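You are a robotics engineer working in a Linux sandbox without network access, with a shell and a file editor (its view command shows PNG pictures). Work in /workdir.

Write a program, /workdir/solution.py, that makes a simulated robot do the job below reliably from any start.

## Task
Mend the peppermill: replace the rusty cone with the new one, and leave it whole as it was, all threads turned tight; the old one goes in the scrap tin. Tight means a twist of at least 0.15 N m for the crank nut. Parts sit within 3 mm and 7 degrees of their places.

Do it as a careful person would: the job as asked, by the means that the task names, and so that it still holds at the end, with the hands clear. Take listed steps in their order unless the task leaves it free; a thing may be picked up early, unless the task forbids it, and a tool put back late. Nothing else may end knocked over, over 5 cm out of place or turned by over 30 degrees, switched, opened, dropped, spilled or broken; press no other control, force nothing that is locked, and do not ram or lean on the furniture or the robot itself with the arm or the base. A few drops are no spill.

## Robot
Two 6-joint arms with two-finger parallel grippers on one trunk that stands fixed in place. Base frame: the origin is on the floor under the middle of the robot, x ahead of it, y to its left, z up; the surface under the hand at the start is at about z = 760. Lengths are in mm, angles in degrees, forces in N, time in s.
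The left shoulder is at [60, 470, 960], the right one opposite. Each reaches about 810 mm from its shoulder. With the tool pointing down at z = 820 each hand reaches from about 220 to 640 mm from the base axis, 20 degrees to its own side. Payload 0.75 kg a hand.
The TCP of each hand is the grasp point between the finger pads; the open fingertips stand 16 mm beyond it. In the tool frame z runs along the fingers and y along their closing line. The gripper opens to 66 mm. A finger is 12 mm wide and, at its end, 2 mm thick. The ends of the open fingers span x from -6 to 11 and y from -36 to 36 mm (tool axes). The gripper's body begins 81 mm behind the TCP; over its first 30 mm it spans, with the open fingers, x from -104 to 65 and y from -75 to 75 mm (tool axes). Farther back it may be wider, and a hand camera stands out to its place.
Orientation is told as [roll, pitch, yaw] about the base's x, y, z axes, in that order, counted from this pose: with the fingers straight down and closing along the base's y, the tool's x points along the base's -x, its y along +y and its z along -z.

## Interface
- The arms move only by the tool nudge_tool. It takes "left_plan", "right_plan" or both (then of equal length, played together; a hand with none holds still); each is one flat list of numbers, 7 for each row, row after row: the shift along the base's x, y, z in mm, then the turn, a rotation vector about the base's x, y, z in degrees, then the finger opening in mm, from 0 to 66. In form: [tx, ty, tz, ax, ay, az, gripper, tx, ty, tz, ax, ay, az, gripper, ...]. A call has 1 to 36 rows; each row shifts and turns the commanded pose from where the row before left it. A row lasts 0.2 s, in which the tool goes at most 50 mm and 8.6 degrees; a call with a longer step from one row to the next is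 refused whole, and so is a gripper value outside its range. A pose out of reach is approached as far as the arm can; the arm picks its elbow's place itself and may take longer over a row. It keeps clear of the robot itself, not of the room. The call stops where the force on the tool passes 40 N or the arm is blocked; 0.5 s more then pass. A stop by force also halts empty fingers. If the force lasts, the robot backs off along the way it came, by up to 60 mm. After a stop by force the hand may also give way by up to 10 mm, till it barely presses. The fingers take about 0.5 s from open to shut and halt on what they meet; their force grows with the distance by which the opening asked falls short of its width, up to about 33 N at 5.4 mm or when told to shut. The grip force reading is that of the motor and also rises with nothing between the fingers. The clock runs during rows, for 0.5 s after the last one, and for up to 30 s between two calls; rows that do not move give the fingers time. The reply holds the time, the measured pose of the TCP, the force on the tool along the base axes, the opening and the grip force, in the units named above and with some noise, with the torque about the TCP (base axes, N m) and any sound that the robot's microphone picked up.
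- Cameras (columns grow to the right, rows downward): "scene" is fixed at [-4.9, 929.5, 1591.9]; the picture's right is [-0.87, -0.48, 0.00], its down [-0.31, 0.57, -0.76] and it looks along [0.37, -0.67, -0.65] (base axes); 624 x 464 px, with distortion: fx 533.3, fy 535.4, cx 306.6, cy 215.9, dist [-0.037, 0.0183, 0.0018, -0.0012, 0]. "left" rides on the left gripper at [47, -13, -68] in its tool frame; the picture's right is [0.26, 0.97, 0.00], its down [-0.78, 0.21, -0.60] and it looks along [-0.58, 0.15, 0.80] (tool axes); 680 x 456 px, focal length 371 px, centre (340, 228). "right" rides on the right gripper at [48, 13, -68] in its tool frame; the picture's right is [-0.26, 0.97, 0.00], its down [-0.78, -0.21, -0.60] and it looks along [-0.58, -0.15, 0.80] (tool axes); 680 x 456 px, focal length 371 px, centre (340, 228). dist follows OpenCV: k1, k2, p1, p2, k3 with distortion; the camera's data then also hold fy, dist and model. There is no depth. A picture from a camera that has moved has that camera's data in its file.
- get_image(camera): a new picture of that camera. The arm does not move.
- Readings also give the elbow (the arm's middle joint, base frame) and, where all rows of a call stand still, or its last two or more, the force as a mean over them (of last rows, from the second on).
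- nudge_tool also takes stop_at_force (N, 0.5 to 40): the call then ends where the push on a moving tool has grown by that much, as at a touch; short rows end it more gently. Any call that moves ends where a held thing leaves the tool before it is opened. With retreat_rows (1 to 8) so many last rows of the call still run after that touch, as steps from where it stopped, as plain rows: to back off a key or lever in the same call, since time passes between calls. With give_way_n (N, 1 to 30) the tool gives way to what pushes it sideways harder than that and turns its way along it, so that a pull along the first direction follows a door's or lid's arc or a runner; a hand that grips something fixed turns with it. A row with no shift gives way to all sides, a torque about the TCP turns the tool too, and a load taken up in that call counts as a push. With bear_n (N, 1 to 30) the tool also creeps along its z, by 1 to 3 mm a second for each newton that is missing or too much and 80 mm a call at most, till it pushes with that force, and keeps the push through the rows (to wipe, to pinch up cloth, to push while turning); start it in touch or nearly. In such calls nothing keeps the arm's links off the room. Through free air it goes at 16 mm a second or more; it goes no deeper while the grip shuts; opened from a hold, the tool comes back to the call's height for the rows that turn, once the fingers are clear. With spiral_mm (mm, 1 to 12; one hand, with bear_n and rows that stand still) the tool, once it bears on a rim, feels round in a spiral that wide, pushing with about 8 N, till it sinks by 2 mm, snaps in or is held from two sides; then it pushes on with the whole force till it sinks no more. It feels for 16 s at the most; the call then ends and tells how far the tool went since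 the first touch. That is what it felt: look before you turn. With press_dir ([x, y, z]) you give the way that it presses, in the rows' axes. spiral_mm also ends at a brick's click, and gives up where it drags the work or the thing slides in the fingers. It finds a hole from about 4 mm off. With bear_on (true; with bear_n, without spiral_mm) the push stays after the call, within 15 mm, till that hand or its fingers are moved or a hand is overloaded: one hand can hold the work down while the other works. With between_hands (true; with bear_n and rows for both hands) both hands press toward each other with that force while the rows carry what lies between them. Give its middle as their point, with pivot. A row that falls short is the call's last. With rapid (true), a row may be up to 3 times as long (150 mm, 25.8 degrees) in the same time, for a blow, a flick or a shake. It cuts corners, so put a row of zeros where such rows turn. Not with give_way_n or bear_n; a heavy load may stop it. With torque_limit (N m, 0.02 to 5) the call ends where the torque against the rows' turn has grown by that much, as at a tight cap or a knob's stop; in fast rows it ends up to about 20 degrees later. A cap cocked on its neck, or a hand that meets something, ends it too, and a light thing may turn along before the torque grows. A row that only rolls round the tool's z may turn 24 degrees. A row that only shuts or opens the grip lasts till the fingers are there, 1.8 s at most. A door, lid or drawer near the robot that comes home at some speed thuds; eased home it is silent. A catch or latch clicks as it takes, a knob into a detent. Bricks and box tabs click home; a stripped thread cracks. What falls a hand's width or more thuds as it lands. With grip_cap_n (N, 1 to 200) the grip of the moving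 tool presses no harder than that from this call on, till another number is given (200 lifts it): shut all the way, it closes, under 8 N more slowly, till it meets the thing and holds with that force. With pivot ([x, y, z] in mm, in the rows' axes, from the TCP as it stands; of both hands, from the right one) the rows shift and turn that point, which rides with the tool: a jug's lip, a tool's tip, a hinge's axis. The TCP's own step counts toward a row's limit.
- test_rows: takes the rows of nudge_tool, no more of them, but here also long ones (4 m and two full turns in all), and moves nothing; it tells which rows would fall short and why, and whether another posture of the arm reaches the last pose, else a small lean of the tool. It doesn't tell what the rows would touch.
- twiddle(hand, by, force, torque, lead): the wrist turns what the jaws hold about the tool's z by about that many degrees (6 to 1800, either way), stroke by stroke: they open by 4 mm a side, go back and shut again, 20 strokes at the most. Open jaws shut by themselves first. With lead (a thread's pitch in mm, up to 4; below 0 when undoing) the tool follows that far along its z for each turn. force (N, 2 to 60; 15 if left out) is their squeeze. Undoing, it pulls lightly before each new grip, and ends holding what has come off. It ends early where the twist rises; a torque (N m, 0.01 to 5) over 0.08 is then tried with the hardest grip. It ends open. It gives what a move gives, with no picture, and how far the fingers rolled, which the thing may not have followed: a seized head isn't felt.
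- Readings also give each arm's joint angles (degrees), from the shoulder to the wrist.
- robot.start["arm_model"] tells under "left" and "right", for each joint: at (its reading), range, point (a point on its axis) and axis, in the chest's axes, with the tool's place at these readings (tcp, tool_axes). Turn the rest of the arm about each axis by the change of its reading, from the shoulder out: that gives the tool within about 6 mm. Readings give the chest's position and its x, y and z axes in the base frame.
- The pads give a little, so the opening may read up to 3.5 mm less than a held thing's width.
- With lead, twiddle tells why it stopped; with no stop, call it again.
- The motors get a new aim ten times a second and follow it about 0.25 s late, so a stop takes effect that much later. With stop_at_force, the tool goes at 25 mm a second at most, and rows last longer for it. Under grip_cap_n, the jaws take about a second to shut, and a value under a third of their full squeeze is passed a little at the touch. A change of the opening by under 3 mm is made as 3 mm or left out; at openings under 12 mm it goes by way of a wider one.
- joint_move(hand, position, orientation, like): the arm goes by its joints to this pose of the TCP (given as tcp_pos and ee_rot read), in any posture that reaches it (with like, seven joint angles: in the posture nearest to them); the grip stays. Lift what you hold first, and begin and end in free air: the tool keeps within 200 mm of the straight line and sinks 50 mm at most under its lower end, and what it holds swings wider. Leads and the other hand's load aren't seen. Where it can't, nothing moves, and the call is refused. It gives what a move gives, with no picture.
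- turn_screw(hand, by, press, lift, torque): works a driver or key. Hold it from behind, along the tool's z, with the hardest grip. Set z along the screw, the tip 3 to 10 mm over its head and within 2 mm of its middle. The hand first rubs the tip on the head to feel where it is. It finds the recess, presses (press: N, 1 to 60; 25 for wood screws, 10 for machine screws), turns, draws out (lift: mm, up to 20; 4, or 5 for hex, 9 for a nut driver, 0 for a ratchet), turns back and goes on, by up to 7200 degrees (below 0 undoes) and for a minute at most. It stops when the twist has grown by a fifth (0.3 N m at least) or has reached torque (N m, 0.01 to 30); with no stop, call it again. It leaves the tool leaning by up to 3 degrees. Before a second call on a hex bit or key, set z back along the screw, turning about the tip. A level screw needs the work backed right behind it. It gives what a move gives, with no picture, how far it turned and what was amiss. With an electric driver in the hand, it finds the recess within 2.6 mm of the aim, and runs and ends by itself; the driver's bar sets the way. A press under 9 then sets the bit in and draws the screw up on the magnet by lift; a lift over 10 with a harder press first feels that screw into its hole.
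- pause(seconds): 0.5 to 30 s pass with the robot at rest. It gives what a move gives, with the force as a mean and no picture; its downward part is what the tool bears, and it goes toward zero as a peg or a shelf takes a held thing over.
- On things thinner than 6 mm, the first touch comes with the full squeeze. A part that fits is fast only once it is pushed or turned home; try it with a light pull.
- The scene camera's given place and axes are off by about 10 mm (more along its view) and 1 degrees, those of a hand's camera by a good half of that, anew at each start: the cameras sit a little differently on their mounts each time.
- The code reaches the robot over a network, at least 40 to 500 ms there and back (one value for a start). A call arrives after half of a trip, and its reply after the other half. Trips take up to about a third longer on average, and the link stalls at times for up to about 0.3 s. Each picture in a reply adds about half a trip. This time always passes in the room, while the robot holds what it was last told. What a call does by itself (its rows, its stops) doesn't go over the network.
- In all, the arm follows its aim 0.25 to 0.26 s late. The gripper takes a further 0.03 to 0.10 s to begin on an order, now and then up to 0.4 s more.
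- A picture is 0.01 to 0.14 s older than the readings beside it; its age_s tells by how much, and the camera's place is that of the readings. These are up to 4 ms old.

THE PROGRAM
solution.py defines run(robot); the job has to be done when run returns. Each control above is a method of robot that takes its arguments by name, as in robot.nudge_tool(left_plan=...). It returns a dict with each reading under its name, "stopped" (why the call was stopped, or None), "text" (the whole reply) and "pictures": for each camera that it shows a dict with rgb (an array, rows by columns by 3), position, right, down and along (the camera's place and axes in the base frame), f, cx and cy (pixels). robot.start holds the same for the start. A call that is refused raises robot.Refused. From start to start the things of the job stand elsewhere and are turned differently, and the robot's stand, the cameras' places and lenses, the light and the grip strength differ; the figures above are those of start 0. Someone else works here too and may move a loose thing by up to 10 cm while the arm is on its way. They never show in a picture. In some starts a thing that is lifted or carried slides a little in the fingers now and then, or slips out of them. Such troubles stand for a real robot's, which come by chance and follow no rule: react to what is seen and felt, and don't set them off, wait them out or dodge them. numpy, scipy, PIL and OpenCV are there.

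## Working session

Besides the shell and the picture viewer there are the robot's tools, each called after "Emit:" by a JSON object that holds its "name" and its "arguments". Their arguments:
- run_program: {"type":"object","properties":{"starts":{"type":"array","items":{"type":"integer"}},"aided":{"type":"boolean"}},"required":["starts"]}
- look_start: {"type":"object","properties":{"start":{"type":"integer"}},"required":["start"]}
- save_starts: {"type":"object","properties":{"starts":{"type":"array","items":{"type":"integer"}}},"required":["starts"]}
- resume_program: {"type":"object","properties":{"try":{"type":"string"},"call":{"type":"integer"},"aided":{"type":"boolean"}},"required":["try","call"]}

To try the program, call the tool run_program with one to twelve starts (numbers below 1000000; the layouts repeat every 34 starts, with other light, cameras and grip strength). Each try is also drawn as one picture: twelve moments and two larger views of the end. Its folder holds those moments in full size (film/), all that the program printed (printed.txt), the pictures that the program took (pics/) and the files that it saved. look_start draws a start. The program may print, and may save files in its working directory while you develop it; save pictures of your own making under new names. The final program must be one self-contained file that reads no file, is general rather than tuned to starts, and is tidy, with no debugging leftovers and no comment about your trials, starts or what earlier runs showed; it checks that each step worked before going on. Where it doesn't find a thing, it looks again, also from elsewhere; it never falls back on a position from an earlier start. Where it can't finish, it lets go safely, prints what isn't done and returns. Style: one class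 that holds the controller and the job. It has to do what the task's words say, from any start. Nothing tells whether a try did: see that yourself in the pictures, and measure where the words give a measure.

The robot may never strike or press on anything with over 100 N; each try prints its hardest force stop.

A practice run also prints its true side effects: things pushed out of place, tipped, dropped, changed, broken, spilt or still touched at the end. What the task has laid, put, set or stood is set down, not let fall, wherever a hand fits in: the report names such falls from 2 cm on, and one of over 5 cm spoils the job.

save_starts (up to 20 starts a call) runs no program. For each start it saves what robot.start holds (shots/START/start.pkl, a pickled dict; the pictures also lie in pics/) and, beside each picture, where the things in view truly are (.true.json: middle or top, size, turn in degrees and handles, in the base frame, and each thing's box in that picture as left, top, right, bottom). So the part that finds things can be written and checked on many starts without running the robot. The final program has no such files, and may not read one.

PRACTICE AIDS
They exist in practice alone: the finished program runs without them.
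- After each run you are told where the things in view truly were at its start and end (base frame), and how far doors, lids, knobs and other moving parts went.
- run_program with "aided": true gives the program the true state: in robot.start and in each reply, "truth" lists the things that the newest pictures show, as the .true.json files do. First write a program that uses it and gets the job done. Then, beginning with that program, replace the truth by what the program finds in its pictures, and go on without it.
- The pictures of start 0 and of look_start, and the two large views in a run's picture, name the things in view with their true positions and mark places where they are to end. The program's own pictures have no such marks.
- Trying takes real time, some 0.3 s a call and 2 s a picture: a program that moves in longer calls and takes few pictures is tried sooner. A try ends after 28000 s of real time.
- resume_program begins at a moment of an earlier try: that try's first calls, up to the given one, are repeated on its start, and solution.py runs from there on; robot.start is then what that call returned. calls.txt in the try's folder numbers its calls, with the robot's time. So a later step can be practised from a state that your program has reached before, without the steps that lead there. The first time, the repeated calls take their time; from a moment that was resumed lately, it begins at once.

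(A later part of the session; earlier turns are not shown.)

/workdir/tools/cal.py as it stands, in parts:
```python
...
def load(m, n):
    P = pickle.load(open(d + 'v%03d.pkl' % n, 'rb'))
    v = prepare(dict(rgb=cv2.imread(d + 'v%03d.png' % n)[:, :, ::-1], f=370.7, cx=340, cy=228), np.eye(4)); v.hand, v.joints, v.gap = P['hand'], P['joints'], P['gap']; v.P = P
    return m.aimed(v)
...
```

```bash
cd /workdir && cat > solution.py <<'E'
def show(tag, r):
    for t in r.get('truth', []):
        if any(k in t['name'] for k in ('nut', 'mill', 'hopper', 'cone')) and 'leaflet' not in t['name']:
            print(tag, {k: v for k, v in t.items() if k != 'box'})
def run(robot):
    show('start', robot.start)
    show('img', robot.get_image(camera='left'))
    show('scene', robot.get_image(camera='scene'))
E
grep -n "^STROKE\|^OVERRUN\|^FIRM\|^TIGHT\|^IDLE" src/*.py; python3 - <<'E'
import json,glob
for f in sorted(glob.glob('/workdir/shots/25/pics/*.true.json'))[:1]:
    d=json.load(open(f))
    for t in (d if isinstance(d,list) else d.get('things',d)): print({k:v for k,v in t.items() if k!='box'})
E
```

```text
src/d_job.py:27:STROKE = 270
src/d_job.py:28:OVERRUN = 110
src/d_job.py:29:IDLE = 0.16
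src/d_job.py:30:TIGHT = 0.24
src/d_job.py:31:FIRM = 0.31
{'name': 'peppermill', 'centre': [349.0, 38.0, 851.0], 'size': [114.0, 126.0, 183.0], 'yaw': -123.0, 'tilt': 0, 'foot_top_z': [760.0, 943.0]}
{'name': 'new cone', 'centre': [346.0, 362.0, 789.0], 'size': [34.0, 34.0, 38.0], 'yaw': -97.0, 'tilt': 0, 'foot_top_z': [770.0, 808.0]}
{'name': 'brass hopper', 'centre': [354.0, 35.0, 868.0], 'size': [60.0, 60.0, 60.0], 'yaw': -123.0, 'tilt': 0, 'foot_top_z': [838.0, 898.0]}
{'name': 'hopper lid', 'centre': [354.0, 35.0, 906.0], 'size': [62.0, 62.0, 28.0], 'yaw': -123.0, 'tilt': 0, 'foot_top_z': [892.0, 920.0]}
{'name': 'mill crank', 'centre': [336.0, 6.0, 938.0], 'size': [87.0, 22.0, 35.0], 'yaw': -123.0, 'tilt': 0, 'foot_top_z': [920.0, 955.0]}
{'name': 'crank nut', 'centre': [354.0, 35.0, 940.0], 'size': [24.0, 24.0, 20.0], 'yaw': -123.0, 'tilt': 0, 'foot_top_z': [930.0, 950.0]}
{'name': 'scrap', 'top': [427.0, -166.0, 764.0], 'size': [104.0, 84.0], 'yaw': -104.0}
{'name': 'scrap tin', 'centre': [427.0, -166.0, 772.0], 'size': [110.0, 90.0, 25.0], 'yaw': -104.0, 'tilt': 0, 'foot_top_z': [760.0, 785.0]}
{'name': 'spares board', 'centre': [379.0, 373.0, 771.0], 'size': [100.0, 100.0, 22.0], 'yaw': -97.0, 'tilt': 0, 'foot_top_z': [760.0, 782.0]}
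{'name': 'peppermill leaflet', 'centre': [666.0, 79.0, 893.0], 'size': [420.0, 193.0, 265.0], 'yaw': -92.0, 'tilt': 0, 'foot_top_z': [760.0, 1025.0]}
```

Emit:
{"name": "resume_program", "arguments": {"try": "081_start229", "call": 694, "aided": true}}

```text
start 229: the program ran to its end; ended at 1218 s after 2 calls; force stops 0; side effects: none; picture: runs/082_start229/film.png
truly, at the start (base frame, mm): peppermill middle [349.0, 38.0, 851.0], turned -123.0 degrees; new cone middle [346.0, 362.0, 789.0], turned -97.0 degrees; brass hopper middle [354.0, 35.0, 868.0], turned -123.0 degrees; hopper lid middle [354.0, 35.0, 906.0], turned -123.0 degrees; mill crank middle [336.0, 6.0, 938.0], turned -123.0 degrees; crank nut middle [354.0, 35.0, 940.0], turned -123.0 degrees; scrap top [427.0, -166.0, 764.0], turned -104.0 degrees; scrap tin middle [427.0, -166.0, 772.0], turned -104.0 degrees; spares board middle [379.0, 373.0, 771.0], turned -97.0 degrees; peppermill leaflet middle [666.0, 79.0, 893.0], turned -92.0 degrees
truly, at the end (base frame, mm): peppermill middle [347.0, 46.0, 851.0], turned -123.0 degrees; brass hopper middle [352.0, 43.0, 868.0], turned -139.0 degrees; hopper lid middle [352.0, 42.0, 906.0], turned -77.0 degrees; mill crank middle [332.0, 17.0, 939.0], turned -127.0 degrees; crank nut middle [352.0, 43.0, 941.0], turned -48.0 degrees; rusty cone middle [433.0, -162.0, 783.0], turned -162.0 degrees; scrap top [427.0, -166.0, 764.0], turned -104.0 degrees; scrap tin middle [427.0, -166.0, 772.0], turned -104.0 degrees; peppermill leaflet middle [666.0, 79.0, 893.0], turned -92.0 degrees; spares board middle [379.0, 373.0, 771.0], turned -97.0 degrees
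3.0, 'tilt': 0, 'foot_top_z': [760.0, 943.0]}
start {'name': 'new cone', 'centre': [352.0, 42.0, 863.0], 'size': [34.0, 34.0, 38.0], 'yaw': -127.0, 'tilt': 0, 'foot_top_z': [844.0, 882.0]}
start {'name': 'brass hopper', 'centre': [352.0, 43.0, 868.0], 'size': [60.0, 60.0, 60.0], 'yaw': -139.0, 'tilt': 0, 'foot_top_z': [838.0, 898.0]}
start {'name': 'hopper lid', 'centre': [352.0, 42.0, 906.0], 'size': [62.0, 62.0, 28.0], 'yaw': -77.0, 'tilt': 0, 'foot_top_z': [892.0, 920.0]}
start {'name': 'mill crank', 'centre': [332.0, 17.0, 939.0], 'size': [87.0, 22.0, 35.0], 'yaw': -127.0, 'tilt': 1, 'foot_top_z': [921.0, 957.0]}
start {'name': 'crank nut', 'centre': [352.0, 43.0, 941.0], 'size': [24.0, 24.0, 20.0], 'yaw': -48.0, 'tilt': 1, 'foot_top_z': [931.0, 951.0]}
img {'name': 'peppermill', 'centre': [347.0, 46.0, 851.0], 'size': [114.0, 126.0, 183.0], 'yaw': -123.0, 'tilt': 0, 'foot_top_z': [760.0, 943.0]}
img {'name': 'new cone', 'centre': [352.0, 42.0, 863.0], 'size': [34.0, 34.0, 38.0], 'yaw': -127.0, 'tilt': 0, 'foot_top_z': [844.0, 882.0]}
img {'name': 'brass hopper', 'centre': [352.0, 43.0, 868.0], 'size': [60.0, 60.0, 60.0], 'yaw': -139.0, 'tilt': 0, 'foot_top_z': [838.0, 898.0]}
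img {'name': 'hopper lid', 'centre': [352.0, 42.0, 906.0], 'size': [62.0, 62.0, 28.0], 'yaw': -77.0, 'tilt': 0, 'foot_top_z': [892.0, 920.0]}
img {'name': 'mill crank', 'centre': [332.0, 17.0, 939.0], 'size': [87.0, 22.0, 35.0], 'yaw': -127.0, 'tilt': 1, 'foot_top_z': [921.0, 957.0]}
img {'name': 'crank nut', 'centre': [352.0, 43.0, 941.0], 'size': [24.0, 24.0, 20.0], 'yaw': -48.0, 'tilt': 1, 'foot_top_z': [931.0, 951.0]}
scene {'name': 'peppermill', 'centre': [347.0, 46.0, 851.0], 'size': [114.0, 126.0, 183.0], 'yaw': -123.0, 'tilt': 0, 'foot_top_z': [760.0, 943.0]}
scene {'name': 'brass hopper', 'centre': [352.0, 43.0, 868.0], 'size': [60.0, 60.0, 60.0], 'yaw': -139.0, 'tilt': 0, 'foot_top_z': [838.0, 898.0]}
scene {'name': 'hopper lid', 'centre': [352.0, 42.0, 906.0], 'size': [62.0, 62.0, 28.0], 'yaw': -77.0, 'tilt': 0, 'foot_top_z': [892.0, 920.0]}
scene {'name': 'mill crank', 'centre': [332.0, 17.0, 939.0], 'size': [87.0, 22.0, 35.0], 'yaw': -127.0, 'tilt': 1, 'foot_top_z': [921.0, 957.0]}
scene {'name': 'crank nut', 'centre': [352.0, 43.0, 941.0], 'size': [24.0, 24.0, 20.0], 'yaw': -48.0, 'tilt': 1, 'foot_top_z': [931.0, 951.0]}
scene {'name': 'rusty cone', 'centre': [433.0, -162.0, 783.0], 'size': [34.0, 34.0, 38.0], 'yaw': -162.0, 'tilt': 0, 'foot_top_z': [764.0, 802.0]}
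```

```bash
cd /workdir && cat > solution.py <<'E'
import numpy as np
from scipy.spatial.transform import Rotation as R
def show(tag, r):
    T = {t['name']: (t['yaw'], t['foot_top_z'][0]) for t in r.get('truth', []) if t['name'] in ('crank nut', 'peppermill', 'mill crank')}
    print(tag, r.get('left_moment', [0]*3)[2], r.get('left_finger_gap'), list(T.values()))
def run(robot):
    r = robot.start
    z = (R.from_euler('xyz', r['left_ee_rot'], degrees=True).as_matrix() @ np.array([0, 0, -1.0]))
    show('shut', robot.nudge_tool(left_plan=[0, 0, 0, 0, 0, 0, 0] * 4))
    for k in range(14):
        r = robot.nudge_tool(left_plan=[0, 0, 0] + (-5 * z).round(2).tolist() + [0])
        print(r['left_moment'][2], end=' ')
        if k % 5 == 3: show('|', robot.get_image(camera='left'))
E
```

```text
(no output)
```

Emit:
{"name": "resume_program", "arguments": {"try": "081_start229", "call": 694, "aided": true}}

```text
start 229: the program ran to its end; ended at 1232 s after 18 calls; force stops 0; side effects: sm nut is still touched; picture: runs/083_start229/film.png
truly, at the start (base frame, mm): peppermill middle [349.0, 38.0, 851.0], turned -123.0 degrees; new cone middle [346.0, 362.0, 789.0], turned -97.0 degrees; brass hopper middle [354.0, 35.0, 868.0], turned -123.0 degrees; hopper lid middle [354.0, 35.0, 906.0], turned -123.0 degrees; mill crank middle [336.0, 6.0, 938.0], turned -123.0 degrees; crank nut middle [354.0, 35.0, 940.0], turned -123.0 degrees; scrap top [427.0, -166.0, 764.0], turned -104.0 degrees; scrap tin middle [427.0, -166.0, 772.0], turned -104.0 degrees; spares board middle [379.0, 373.0, 771.0], turned -97.0 degrees; peppermill leaflet middle [666.0, 79.0, 893.0], turned -92.0 degrees
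truly, at the end (base frame, mm): peppermill middle [344.0, 38.0, 851.0], turned -65.0 degrees; brass hopper middle [349.0, 40.0, 868.0], turned -82.0 degrees; hopper lid middle [350.0, 40.0, 906.0], turned -20.0 degrees; mill crank middle [361.0, 10.0, 939.0], turned -69.0 degrees; crank nut middle [349.0, 40.0, 941.0], turned 10.0 degrees; rusty cone middle [433.0, -162.0, 783.0], turned -162.0 degrees; scrap top [427.0, -166.0, 764.0], turned -104.0 degrees; scrap tin middle [427.0, -166.0, 772.0], turned -104.0 degrees; peppermill leaflet middle [666.0, 79.0, 893.0], turned -92.0 degrees; spares board middle [379.0, 373.0, 771.0], turned -97.0 degrees
shut 0.0 22.0 [(-123.0, 760.0), (-127.0, 921.0), (-48.0, 931.0)]
-0.11 -0.41 -0.51 -0.33 | 0 None [(-115.0, 760.0), (-119.0, 921.0), (-40.0, 931.0)]
-0.49 -0.41 -0.29 -0.43 -0.32 | 0 None [(-90.0, 760.0), (-94.0, 921.0), (-15.0, 931.0)]
-0.28 -0.35 -0.33 -0.34 -0.21 | 0 None [(-65.0, 760.0), (-69.0, 921.0), (10.0, 931.0)]
```

```bash
cd /workdir && cp final_075.py solution.py && cmp solution.py final_075.py && echo restored
```

```text
restored
```

Emit:
{"name": "run_program", "arguments": {"starts": [235,236,237,238,239,240,241,242,243,245,246,247]}}

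```text
start 235: the program ran to its end; ended at 1158 s after 698 calls; force stops 0; side effects: none; picture: runs/084_start235/film.png
truly, at the start (base frame, mm): peppermill middle [396.0, 112.0, 851.0], turned -98.0 degrees; new cone middle [448.0, 359.0, 789.0], turned 14.0 degrees; brass hopper middle [402.0, 112.0, 868.0], turned -98.0 degrees; hopper lid middle [402.0, 112.0, 906.0], turned -98.0 degrees; mill crank middle [397.0, 78.0, 938.0], turned -98.0 degrees; crank nut middle [402.0, 112.0, 940.0], turned -98.0 degrees; scrap top [422.0, -185.0, 764.0], turned -85.0 degrees; spares board middle [451.0, 308.0, 771.0], turned -121.0 degrees; scrap tin middle [422.0, -185.0, 772.0], turned -85.0 degrees; peppermill leaflet middle [714.0, 96.0, 893.0], turned -89.0 degrees
truly, at the end (base frame, mm): peppermill middle [401.0, 115.0, 851.0], turned -107.0 degrees; brass hopper middle [406.0, 114.0, 868.0], turned -63.0 degrees; hopper lid middle [406.0, 113.0, 906.0], turned -105.0 degrees; mill crank middle [394.0, 82.0, 938.0], turned -112.0 degrees; crank nut middle [407.0, 113.0, 940.0], turned -69.0 degrees; rusty cone middle [431.0, -179.0, 783.0], turned -141.0 degrees; scrap top [422.0, -185.0, 764.0], turned -85.0 degrees; spares board middle [451.0, 309.0, 771.0], turned -121.0 degrees; scrap tin middle [422.0, -185.0, 772.0], turned -85.0 degrees
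The peppermill is mended; its nut bore a twist of 0.33 N m.

start 236: the program ran to its end; ended at 1328 s after 717 calls; force stops 0; side effects: none; picture: runs/084_start236/film.png
truly, at the start (base frame, mm): peppermill middle [437.0, 92.0, 851.0], turned -85.0 degrees; new cone middle [488.0, 405.0, 789.0], turned 10.0 degrees; brass hopper middle [443.0, 93.0, 868.0], turned -85.0 degrees; hopper lid middle [443.0, 93.0, 906.0], turned -85.0 degrees; mill crank middle [446.0, 59.0, 938.0], turned -85.0 degrees; crank nut middle [443.0, 93.0, 940.0], turned -85.0 degrees; scrap top [496.0, -163.0, 764.0], turned -97.0 degrees; scrap tin middle [496.0, -163.0, 772.0], turned -97.0 degrees
truly, at the end (base frame, mm): peppermill middle [433.0, 100.0, 851.0], turned -83.0 degrees; brass hopper middle [439.0, 101.0, 868.0], turned -84.0 degrees; hopper lid middle [439.0, 102.0, 906.0], turned -98.0 degrees; mill crank middle [440.0, 68.0, 938.0], turned -87.0 degrees; crank nut middle [438.0, 101.0, 940.0], turned -35.0 degrees; rusty cone middle [501.0, -160.0, 783.0], turned -121.0 degrees; scrap top [496.0, -163.0, 764.0], turned -97.0 degrees; spares board middle [462.0, 420.0, 771.0], turned -104.0 degrees; scrap tin middle [496.0, -163.0, 772.0], turned -97.0 degrees
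The peppermill is mended; its nut bore a twist of 0.32 N m.

start 237: the program ran to its end; ended at 1212 s after 679 calls; force stops 0; side effects: none; picture: runs/084_start237/film.png
truly, at the start (base frame, mm): peppermill middle [431.0, 163.0, 851.0], turned -102.0 degrees; new cone middle [352.0, 401.0, 789.0], turned -108.0 degrees; brass hopper middle [436.0, 161.0, 868.0], turned -102.0 degrees; hopper lid middle [436.0, 161.0, 906.0], turned -102.0 degrees; mill crank middle [429.0, 129.0, 938.0], turned -102.0 degrees; crank nut middle [436.0, 161.0, 940.0], turned -102.0 degrees; scrap top [378.0, -157.0, 764.0], turned -94.0 degrees; scrap tin middle [378.0, -157.0, 772.0], turned -94.0 degrees; spares board middle [395.0, 357.0, 771.0], turned -96.0 degrees; peppermill leaflet middle [660.0, 139.0, 893.0], turned -88.0 degrees
truly, at the end (base frame, mm): peppermill middle [435.0, 166.0, 851.0], turned -107.0 degrees; brass hopper middle [442.0, 165.0, 868.0], turned -61.0 degrees; hopper lid middle [442.0, 164.0, 906.0], turned -152.0 degrees; mill crank middle [429.0, 133.0, 938.0], turned -111.0 degrees; crank nut middle [441.0, 164.0, 940.0], turned 50.0 degrees; rusty cone middle [379.0, -156.0, 783.0], turned -157.0 degrees; scrap top [378.0, -157.0, 764.0], turned -94.0 degrees; spares board middle [395.0, 357.0, 771.0], turned -96.0 degrees; scrap tin middle [378.0, -157.0, 772.0], turned -94.0 degrees
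truly, parts that move: nutcracker lever turns from 0 (shut) to 100 (open) degrees: 100 at the start, 100 to 100 on the way, 100 at the end
The peppermill is mended; its nut bore a twist of 0.31 N m.

start 238: the program ran to its end; ended at 1524 s after 762 calls; force stops 0; side effects: none; picture: runs/084_start238/film.png
truly, at the start (base frame, mm): peppermill middle [426.0, 93.0, 851.0], turned -118.0 degrees; new cone middle [420.0, 365.0, 789.0], turned -161.0 degrees; brass hopper middle [431.0, 90.0, 868.0], turned -118.0 degrees; hopper lid middle [431.0, 90.0, 906.0], turned -118.0 degrees; mill crank middle [415.0, 60.0, 938.0], turned -118.0 degrees; crank nut middle [431.0, 90.0, 940.0], turned -118.0 degrees; scrap top [457.0, -158.0, 764.0], turned -125.0 degrees; scrap tin middle [457.0, -158.0, 772.0], turned -125.0 degrees; tea towel middle [500.0, 909.0, 761.0], its own corners [[375.0, 1145.0, 761.0], [326.0, 725.0, 761.0], [617.0, 682.0, 767.0], [668.0, 1099.0, 761.0]], 100% lying open
truly, at the end (base frame, mm): peppermill middle [423.0, 105.0, 851.0], turned -123.0 degrees; brass hopper middle [428.0, 102.0, 868.0], turned -79.0 degrees; hopper lid middle [427.0, 102.0, 906.0], turned 103.0 degrees; mill crank middle [407.0, 75.0, 938.0], turned -129.0 degrees; crank nut middle [428.0, 101.0, 940.0], turned -48.0 degrees; rusty cone middle [458.0, -159.0, 783.0], turned -157.0 degrees; scrap top [457.0, -158.0, 764.0], turned -125.0 degrees; spares board middle [400.0, 325.0, 771.0], turned -98.0 degrees; scrap tin middle [457.0, -158.0, 772.0], turned -125.0 degrees
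The peppermill is mended; its nut bore a twist of 0.32 N m.

start 239: the program ran to its end; ended at 1080 s after 644 calls; force stops 0; side effects: none; picture: runs/084_start239/film.png
truly, at the start (base frame, mm): peppermill middle [404.0, 128.0, 851.0], turned -84.0 degrees; new cone middle [467.0, 307.0, 789.0], turned 153.0 degrees; brass hopper middle [410.0, 128.0, 868.0], turned -84.0 degrees; hopper lid middle [410.0, 128.0, 906.0], turned -84.0 degrees; mill crank middle [413.0, 95.0, 938.0], turned -84.0 degrees; crank nut middle [410.0, 128.0, 940.0], turned -84.0 degrees; scrap top [465.0, -164.0, 764.0], turned -102.0 degrees; spares board middle [445.0, 308.0, 771.0], turned -115.0 degrees; scrap tin middle [465.0, -164.0, 772.0], turned -102.0 degrees
truly, at the end (base frame, mm): peppermill middle [405.0, 130.0, 851.0], turned -85.0 degrees; brass hopper middle [412.0, 130.0, 868.0], turned -129.0 degrees; hopper lid middle [411.0, 130.0, 906.0], turned -86.0 degrees; mill crank middle [412.0, 97.0, 938.0], turned -88.0 degrees; crank nut middle [411.0, 131.0, 940.0], turned -3.0 degrees; rusty cone middle [466.0, -165.0, 783.0], turned -78.0 degrees; scrap top [465.0, -164.0, 764.0], turned -102.0 degrees; spares board middle [443.0, 308.0, 771.0], turned -115.0 degrees; scrap tin middle [465.0, -164.0, 772.0], turned -102.0 degrees
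The peppermill is mended; its nut bore a twist of 0.36 N m.

start 240: the program ran to its end; ended at 1719 s after 938 calls; force stops 0; side effects: none; picture: runs/084_start240/film.png
truly, at the start (base frame, mm): peppermill middle [469.0, 76.0, 851.0], turned -99.0 degrees; new cone middle [538.0, 358.0, 789.0], turned -33.0 degrees; brass hopper middle [475.0, 75.0, 868.0], turned -99.0 degrees; hopper lid middle [475.0, 75.0, 906.0], turned -99.0 degrees; mill crank middle [469.0, 42.0, 938.0], turned -99.0 degrees; crank nut middle [475.0, 75.0, 940.0], turned -99.0 degrees; scrap top [507.0, -222.0, 764.0], turned -91.0 degrees; tea towel middle [550.0, 909.0, 761.0], its own corners [[425.0, 1145.0, 761.0], [376.0, 725.0, 761.0], [667.0, 682.0, 767.0], [718.0, 1099.0, 761.0]], 100% lying open; scrap tin middle [507.0, -222.0, 772.0], turned -91.0 degrees
truly, at the end (base frame, mm): peppermill middle [467.0, 85.0, 851.0], turned -104.0 degrees; brass hopper middle [472.0, 84.0, 868.0], turned 2.0 degrees; hopper lid middle [472.0, 84.0, 906.0], turned -102.0 degrees; mill crank middle [462.0, 52.0, 938.0], turned -109.0 degrees; crank nut middle [473.0, 83.0, 940.0], turned -9.0 degrees; rusty cone middle [511.0, -218.0, 783.0], turned -152.0 degrees; scrap top [507.0, -222.0, 764.0], turned -91.0 degrees; spares board middle [518.0, 311.0, 771.0], turned -72.0 degrees; scrap tin middle [507.0, -222.0, 772.0], turned -91.0 degrees
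truly, parts that move: nutcracker lever turns from 0 (shut) to 100 (open) degrees: 100 at the start, 100 to 100 on the way, 100 at the end
Setback: stopped in row 21 (left hand): the held thing left the tool; the commanded pose is now the measured one.
Setback: stopped in row 14 (left hand): the held thing left the tool; the commanded pose is now the measured one.
The peppermill is mended; its nut bore a twist of 0.32 N m.

start 241: the program ran to its end; ended at 1166 s after 687 calls; force stops 0; side effects: none; picture: runs/084_start241/film.png
truly, at the start (base frame, mm): peppermill middle [359.0, 61.0, 851.0], turned -65.0 degrees; new cone middle [350.0, 351.0, 789.0], turned -43.0 degrees; brass hopper middle [365.0, 64.0, 868.0], turned -65.0 degrees; hopper lid middle [365.0, 64.0, 906.0], turned -65.0 degrees; mill crank middle [379.0, 34.0, 938.0], turned -65.0 degrees; crank nut middle [365.0, 64.0, 940.0], turned -65.0 degrees; scrap top [416.0, -183.0, 764.0], turned -79.0 degrees; scrap tin middle [416.0, -183.0, 772.0], turned -79.0 degrees; spares board middle [400.0, 316.0, 771.0], turned -84.0 degrees; peppermill leaflet middle [656.0, 98.0, 893.0], turned -94.0 degrees
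truly, at the end (base frame, mm): peppermill middle [358.0, 65.0, 851.0], turned -67.0 degrees; brass hopper middle [363.0, 67.0, 868.0], turned 158.0 degrees; hopper lid middle [363.0, 67.0, 906.0], turned -84.0 degrees; mill crank middle [373.0, 36.0, 938.0], turned -73.0 degrees; crank nut middle [364.0, 68.0, 940.0], turned 52.0 degrees; rusty cone middle [419.0, -181.0, 783.0], turned -116.0 degrees; scrap top [416.0, -183.0, 764.0], turned -79.0 degrees; spares board middle [400.0, 316.0, 771.0], turned -84.0 degrees; scrap tin middle [416.0, -183.0, 772.0], turned -79.0 degrees
Setback: the nut is not where it was.
The peppermill is mended; its nut bore a twist of 0.32 N m.

start 242: the program ran to its end; ended at 1447 s after 739 calls; force stops 0; side effects: none; picture: runs/084_start242/film.png
truly, at the start (base frame, mm): peppermill middle [454.0, 97.0, 851.0], turned -77.0 degrees; new cone middle [419.0, 223.0, 774.0], turned 125.0 degrees; brass hopper middle [460.0, 98.0, 868.0], turned -77.0 degrees; hopper lid middle [460.0, 98.0, 906.0], turned -77.0 degrees; mill crank middle [467.0, 66.0, 938.0], turned -77.0 degrees; crank nut middle [460.0, 98.0, 940.0], turned -77.0 degrees; scrap top [533.0, -218.0, 764.0], turned -87.0 degrees; spares board middle [501.0, 281.0, 771.0], turned -76.0 degrees; scrap tin middle [533.0, -218.0, 772.0], turned -87.0 degrees
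truly, at the end (base frame, mm): peppermill middle [453.0, 106.0, 851.0], turned -81.0 degrees; brass hopper middle [459.0, 107.0, 868.0], turned -37.0 degrees; hopper lid middle [459.0, 107.0, 906.0], turned -84.0 degrees; mill crank middle [462.0, 73.0, 938.0], turned -85.0 degrees; crank nut middle [459.0, 107.0, 940.0], turned -21.0 degrees; rusty cone middle [536.0, -215.0, 783.0], turned -112.0 degrees; scrap top [533.0, -218.0, 764.0], turned -87.0 degrees; spares board middle [501.0, 281.0, 771.0], turned -76.0 degrees; scrap tin middle [533.0, -218.0, 772.0], turned -87.0 degrees
truly, parts that move: nutcracker lever turns from 0 (shut) to 100 (open) degrees: 100 at the start, 100 to 100 on the way, 100 at the end
The peppermill is mended; its nut bore a twist of 0.34 N m.

start 243: the program ran to its end; ended at 1438 s after 734 calls; force stops 0; side effects: none; picture: runs/084_start243/film.png
truly, at the start (base frame, mm): peppermill middle [389.0, 73.0, 851.0], turned -91.0 degrees; new cone middle [366.0, 365.0, 774.0], turned -82.0 degrees; brass hopper middle [395.0, 73.0, 868.0], turned -91.0 degrees; hopper lid middle [395.0, 73.0, 906.0], turned -91.0 degrees; mill crank middle [395.0, 39.0, 938.0], turned -91.0 degrees; crank nut middle [395.0, 73.0, 940.0], turned -91.0 degrees; scrap top [465.0, -162.0, 764.0], turned -102.0 degrees; scrap tin middle [465.0, -162.0, 772.0], turned -102.0 degrees; spares board middle [458.0, 363.0, 771.0], turned -80.0 degrees
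truly, at the end (base frame, mm): peppermill middle [388.0, 81.0, 851.0], turned -92.0 degrees; brass hopper middle [395.0, 80.0, 868.0], turned -91.0 degrees; hopper lid middle [394.0, 81.0, 906.0], turned -95.0 degrees; mill crank middle [390.0, 47.0, 938.0], turned -97.0 degrees; crank nut middle [394.0, 80.0, 940.0], turned -56.0 degrees; rusty cone middle [475.0, -157.0, 783.0], turned -122.0 degrees; scrap top [465.0, -162.0, 764.0], turned -102.0 degrees; spares board middle [458.0, 363.0, 771.0], turned -80.0 degrees; scrap tin middle [465.0, -162.0, 772.0], turned -102.0 degrees
truly, parts that move: nutcracker lever turns from 0 (shut) to 100 (open) degrees: 100 at the start, 100 to 100 on the way, 100 at the end
The peppermill is mended; its nut bore a twist of 0.32 N m.

start 245: the program ran to its end; ended at 1288 s after 685 calls; force stops 0; side effects: none; picture: runs/084_start245/film.png
truly, at the start (base frame, mm): peppermill middle [393.0, 120.0, 851.0], turned -63.0 degrees; new cone middle [361.0, 359.0, 789.0], turned 61.0 degrees; brass hopper middle [398.0, 122.0, 868.0], turned -63.0 degrees; hopper lid middle [398.0, 122.0, 906.0], turned -63.0 degrees; mill crank middle [413.0, 92.0, 938.0], turned -63.0 degrees; crank nut middle [398.0, 122.0, 940.0], turned -63.0 degrees; scrap top [427.0, -130.0, 764.0], turned -70.0 degrees; scrap tin middle [427.0, -130.0, 772.0], turned -70.0 degrees; spares board middle [390.0, 378.0, 771.0], turned -68.0 degrees
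truly, at the end (base frame, mm): peppermill middle [381.0, 134.0, 851.0], turned -69.0 degrees; brass hopper middle [386.0, 136.0, 868.0], turned -68.0 degrees; hopper lid middle [386.0, 136.0, 906.0], turned -88.0 degrees; mill crank middle [396.0, 104.0, 938.0], turned -73.0 degrees; crank nut middle [386.0, 136.0, 940.0], turned 116.0 degrees; rusty cone middle [430.0, -127.0, 783.0], turned -100.0 degrees; scrap top [427.0, -130.0, 764.0], turned -70.0 degrees; spares board middle [390.0, 378.0, 771.0], turned -68.0 degrees; scrap tin middle [427.0, -130.0, 772.0], turned -70.0 degrees
The peppermill is mended; its nut bore a twist of 0.32 N m.

start 246: the program ran to its end; ended at 1322 s after 754 calls; force stops 0; side effects: none; picture: runs/084_start246/film.png
truly, at the start (base frame, mm): peppermill middle [451.0, 99.0, 851.0], turned -114.0 degrees; new cone middle [501.0, 260.0, 789.0], turned 127.0 degrees; brass hopper middle [456.0, 97.0, 868.0], turned -114.0 degrees; hopper lid middle [456.0, 97.0, 906.0], turned -114.0 degrees; mill crank middle [443.0, 66.0, 938.0], turned -114.0 degrees; crank nut middle [456.0, 97.0, 940.0], turned -114.0 degrees; scrap top [517.0, -203.0, 764.0], turned -90.0 degrees; scrap tin middle [517.0, -203.0, 772.0], turned -90.0 degrees; spares board middle [466.0, 270.0, 771.0], turned -78.0 degrees
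truly, at the end (base frame, mm): peppermill middle [449.0, 105.0, 851.0], turned -117.0 degrees; brass hopper middle [455.0, 102.0, 868.0], turned -72.0 degrees; hopper lid middle [455.0, 102.0, 906.0], turned -122.0 degrees; mill crank middle [437.0, 74.0, 938.0], turned -121.0 degrees; crank nut middle [454.0, 102.0, 940.0], turned -70.0 degrees; rusty cone middle [519.0, -205.0, 783.0], turned -156.0 degrees; scrap top [517.0, -203.0, 764.0], turned -90.0 degrees; spares board middle [466.0, 270.0, 771.0], turned -78.0 degrees; scrap tin middle [517.0, -203.0, 772.0], turned -90.0 degrees
Setback: the nut is not where it was.
The peppermill is mended; its nut bore a twist of 0.34 N m.

start 247: the program ran to its end; ended at 1209 s after 717 calls; force stops 0; side effects: none; picture: runs/084_start247/film.png
truly, at the start (base frame, mm): peppermill middle [426.0, 128.0, 851.0], turned -113.0 degrees; new cone middle [405.0, 375.0, 785.0], turned 58.0 degrees; brass hopper middle [432.0, 126.0, 868.0], turned -113.0 degrees; hopper lid middle [432.0, 126.0, 906.0], turned -113.0 degrees; mill crank middle [419.0, 95.0, 938.0], turned -113.0 degrees; crank nut middle [432.0, 126.0, 940.0], turned -113.0 degrees; scrap top [470.0, -204.0, 764.0], turned -81.0 degrees; scrap tin middle [470.0, -204.0, 772.0], turned -81.0 degrees; tea towel middle [500.0, 909.0, 761.0], its own corners [[375.0, 1145.0, 761.0], [326.0, 725.0, 761.0], [617.0, 682.0, 767.0], [668.0, 1099.0, 761.0]], 100% lying open
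truly, at the end (base frame, mm): peppermill middle [428.0, 134.0, 851.0], turned -115.0 degrees; brass hopper middle [434.0, 131.0, 868.0], turned -120.0 degrees; hopper lid middle [433.0, 132.0, 906.0], turned 154.0 degrees; mill crank middle [417.0, 102.0, 938.0], turned -120.0 degrees; crank nut middle [434.0, 131.0, 940.0], turned -45.0 degrees; rusty cone middle [473.0, -200.0, 783.0], turned -96.0 degrees; scrap top [470.0, -204.0, 764.0], turned -81.0 degrees; spares board middle [459.0, 332.0, 771.0], turned -61.0 degrees; scrap tin middle [470.0, -204.0, 772.0], turned -81.0 degrees
The peppermill is mended; its nut bore a twist of 0.33 N m.
```

```bash
cd /workdir && python3 tools/verify.py 084 235,402,112 236,443,93 237,436,161 238,431,90 239,410,128 240,475,75 241,365,64 242,460,98 243,395,73 245,398,122 246,456,97 247,432,126; cmp solution.py final_075.py && python3 tools/lint.py; grep -n "open(\|imwrite\|pickle\|truth\|^import\|^from\|^class \|^def run" solution.py; grep -n -i "trial\|start [0-9]\|earlier run\|debug\|TODO" solution.py; sed -n 1,25p solution.py
```

```text
blank runs [] lines 1855
3:from itertools import islice, product
4:from operator import itemgetter
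5:from types import SimpleNamespace
7:import cv2
8:import numpy as np
9:from numpy.linalg import inv, norm
10:from scipy import ndimage
11:from scipy.optimize import least_squares
12:from scipy.spatial import ConvexHull
13:from scipy.spatial.transform import Rotation
630:class Trouble(Exception):
634:class Mender:
1854:def run(robot):
"""Mends the peppermill: takes it apart, swaps the rusty cone for the new one, and rebuilds it."""

from itertools import islice, product
from operator import itemgetter
from types import SimpleNamespace

import cv2
import numpy as np
from numpy.linalg import inv, norm
from scipy import ndimage
from scipy.optimize import least_squares
from scipy.spatial import ConvexHull
from scipy.spatial.transform import Rotation


# Poses are 4 x 4 matrices; lengths are in mm and angles in degrees.

DOWN = np.diag([-1.0, 1.0, -1.0])
JOINTS = [0, 1, 3, 4, 5, 6]


def turn(vector):
    return cv2.Rodrigues(np.radians(np.asarray(vector, float)))[0]
```

View /workdir/v/verify.png

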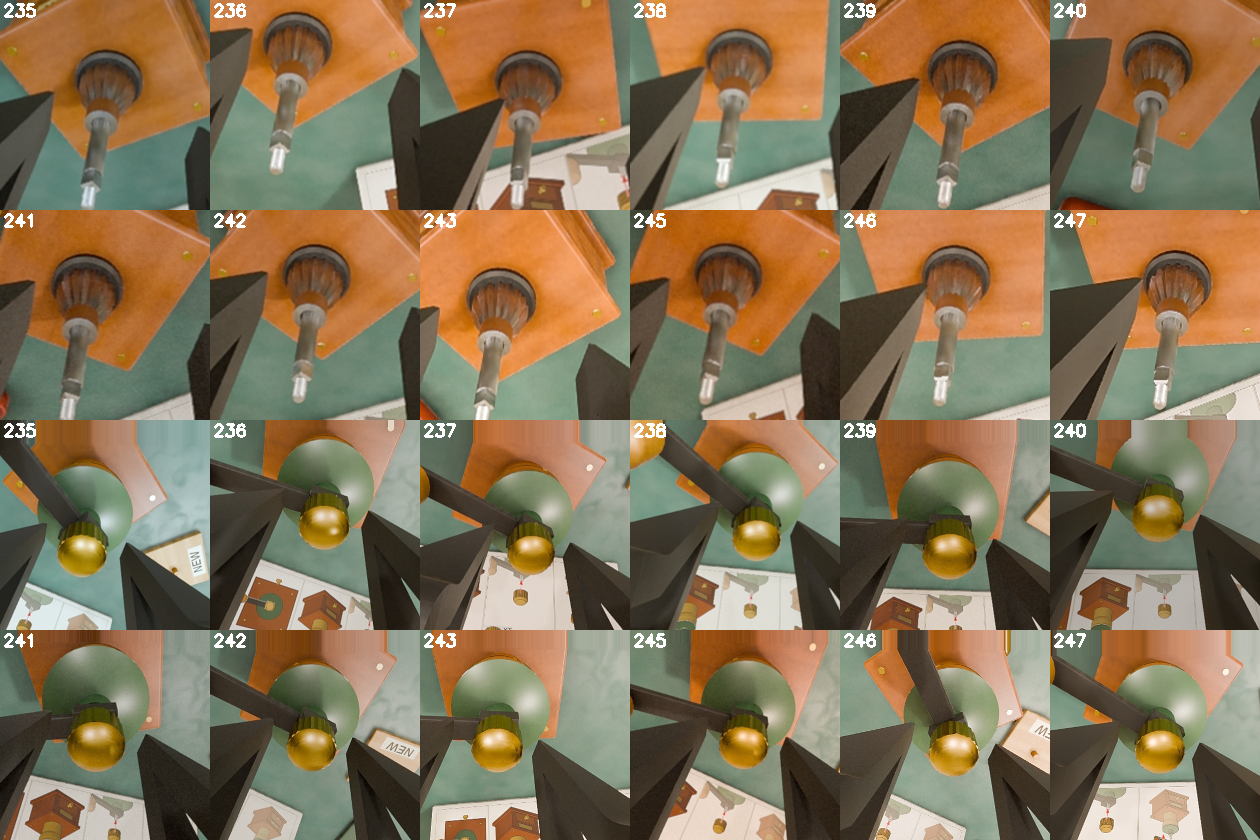

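View /workdir/runs/084_start240/film.png

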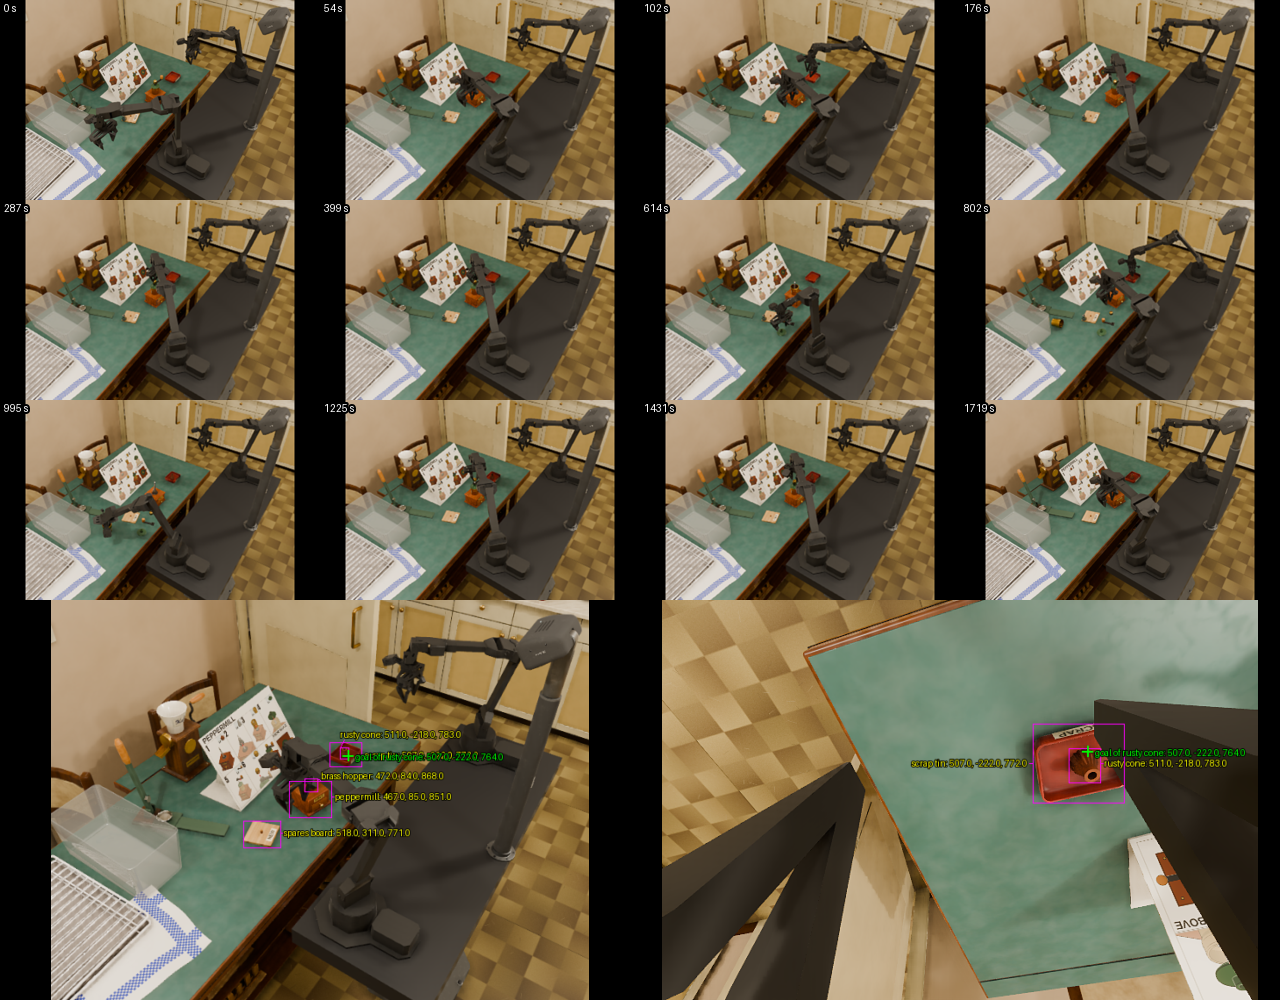

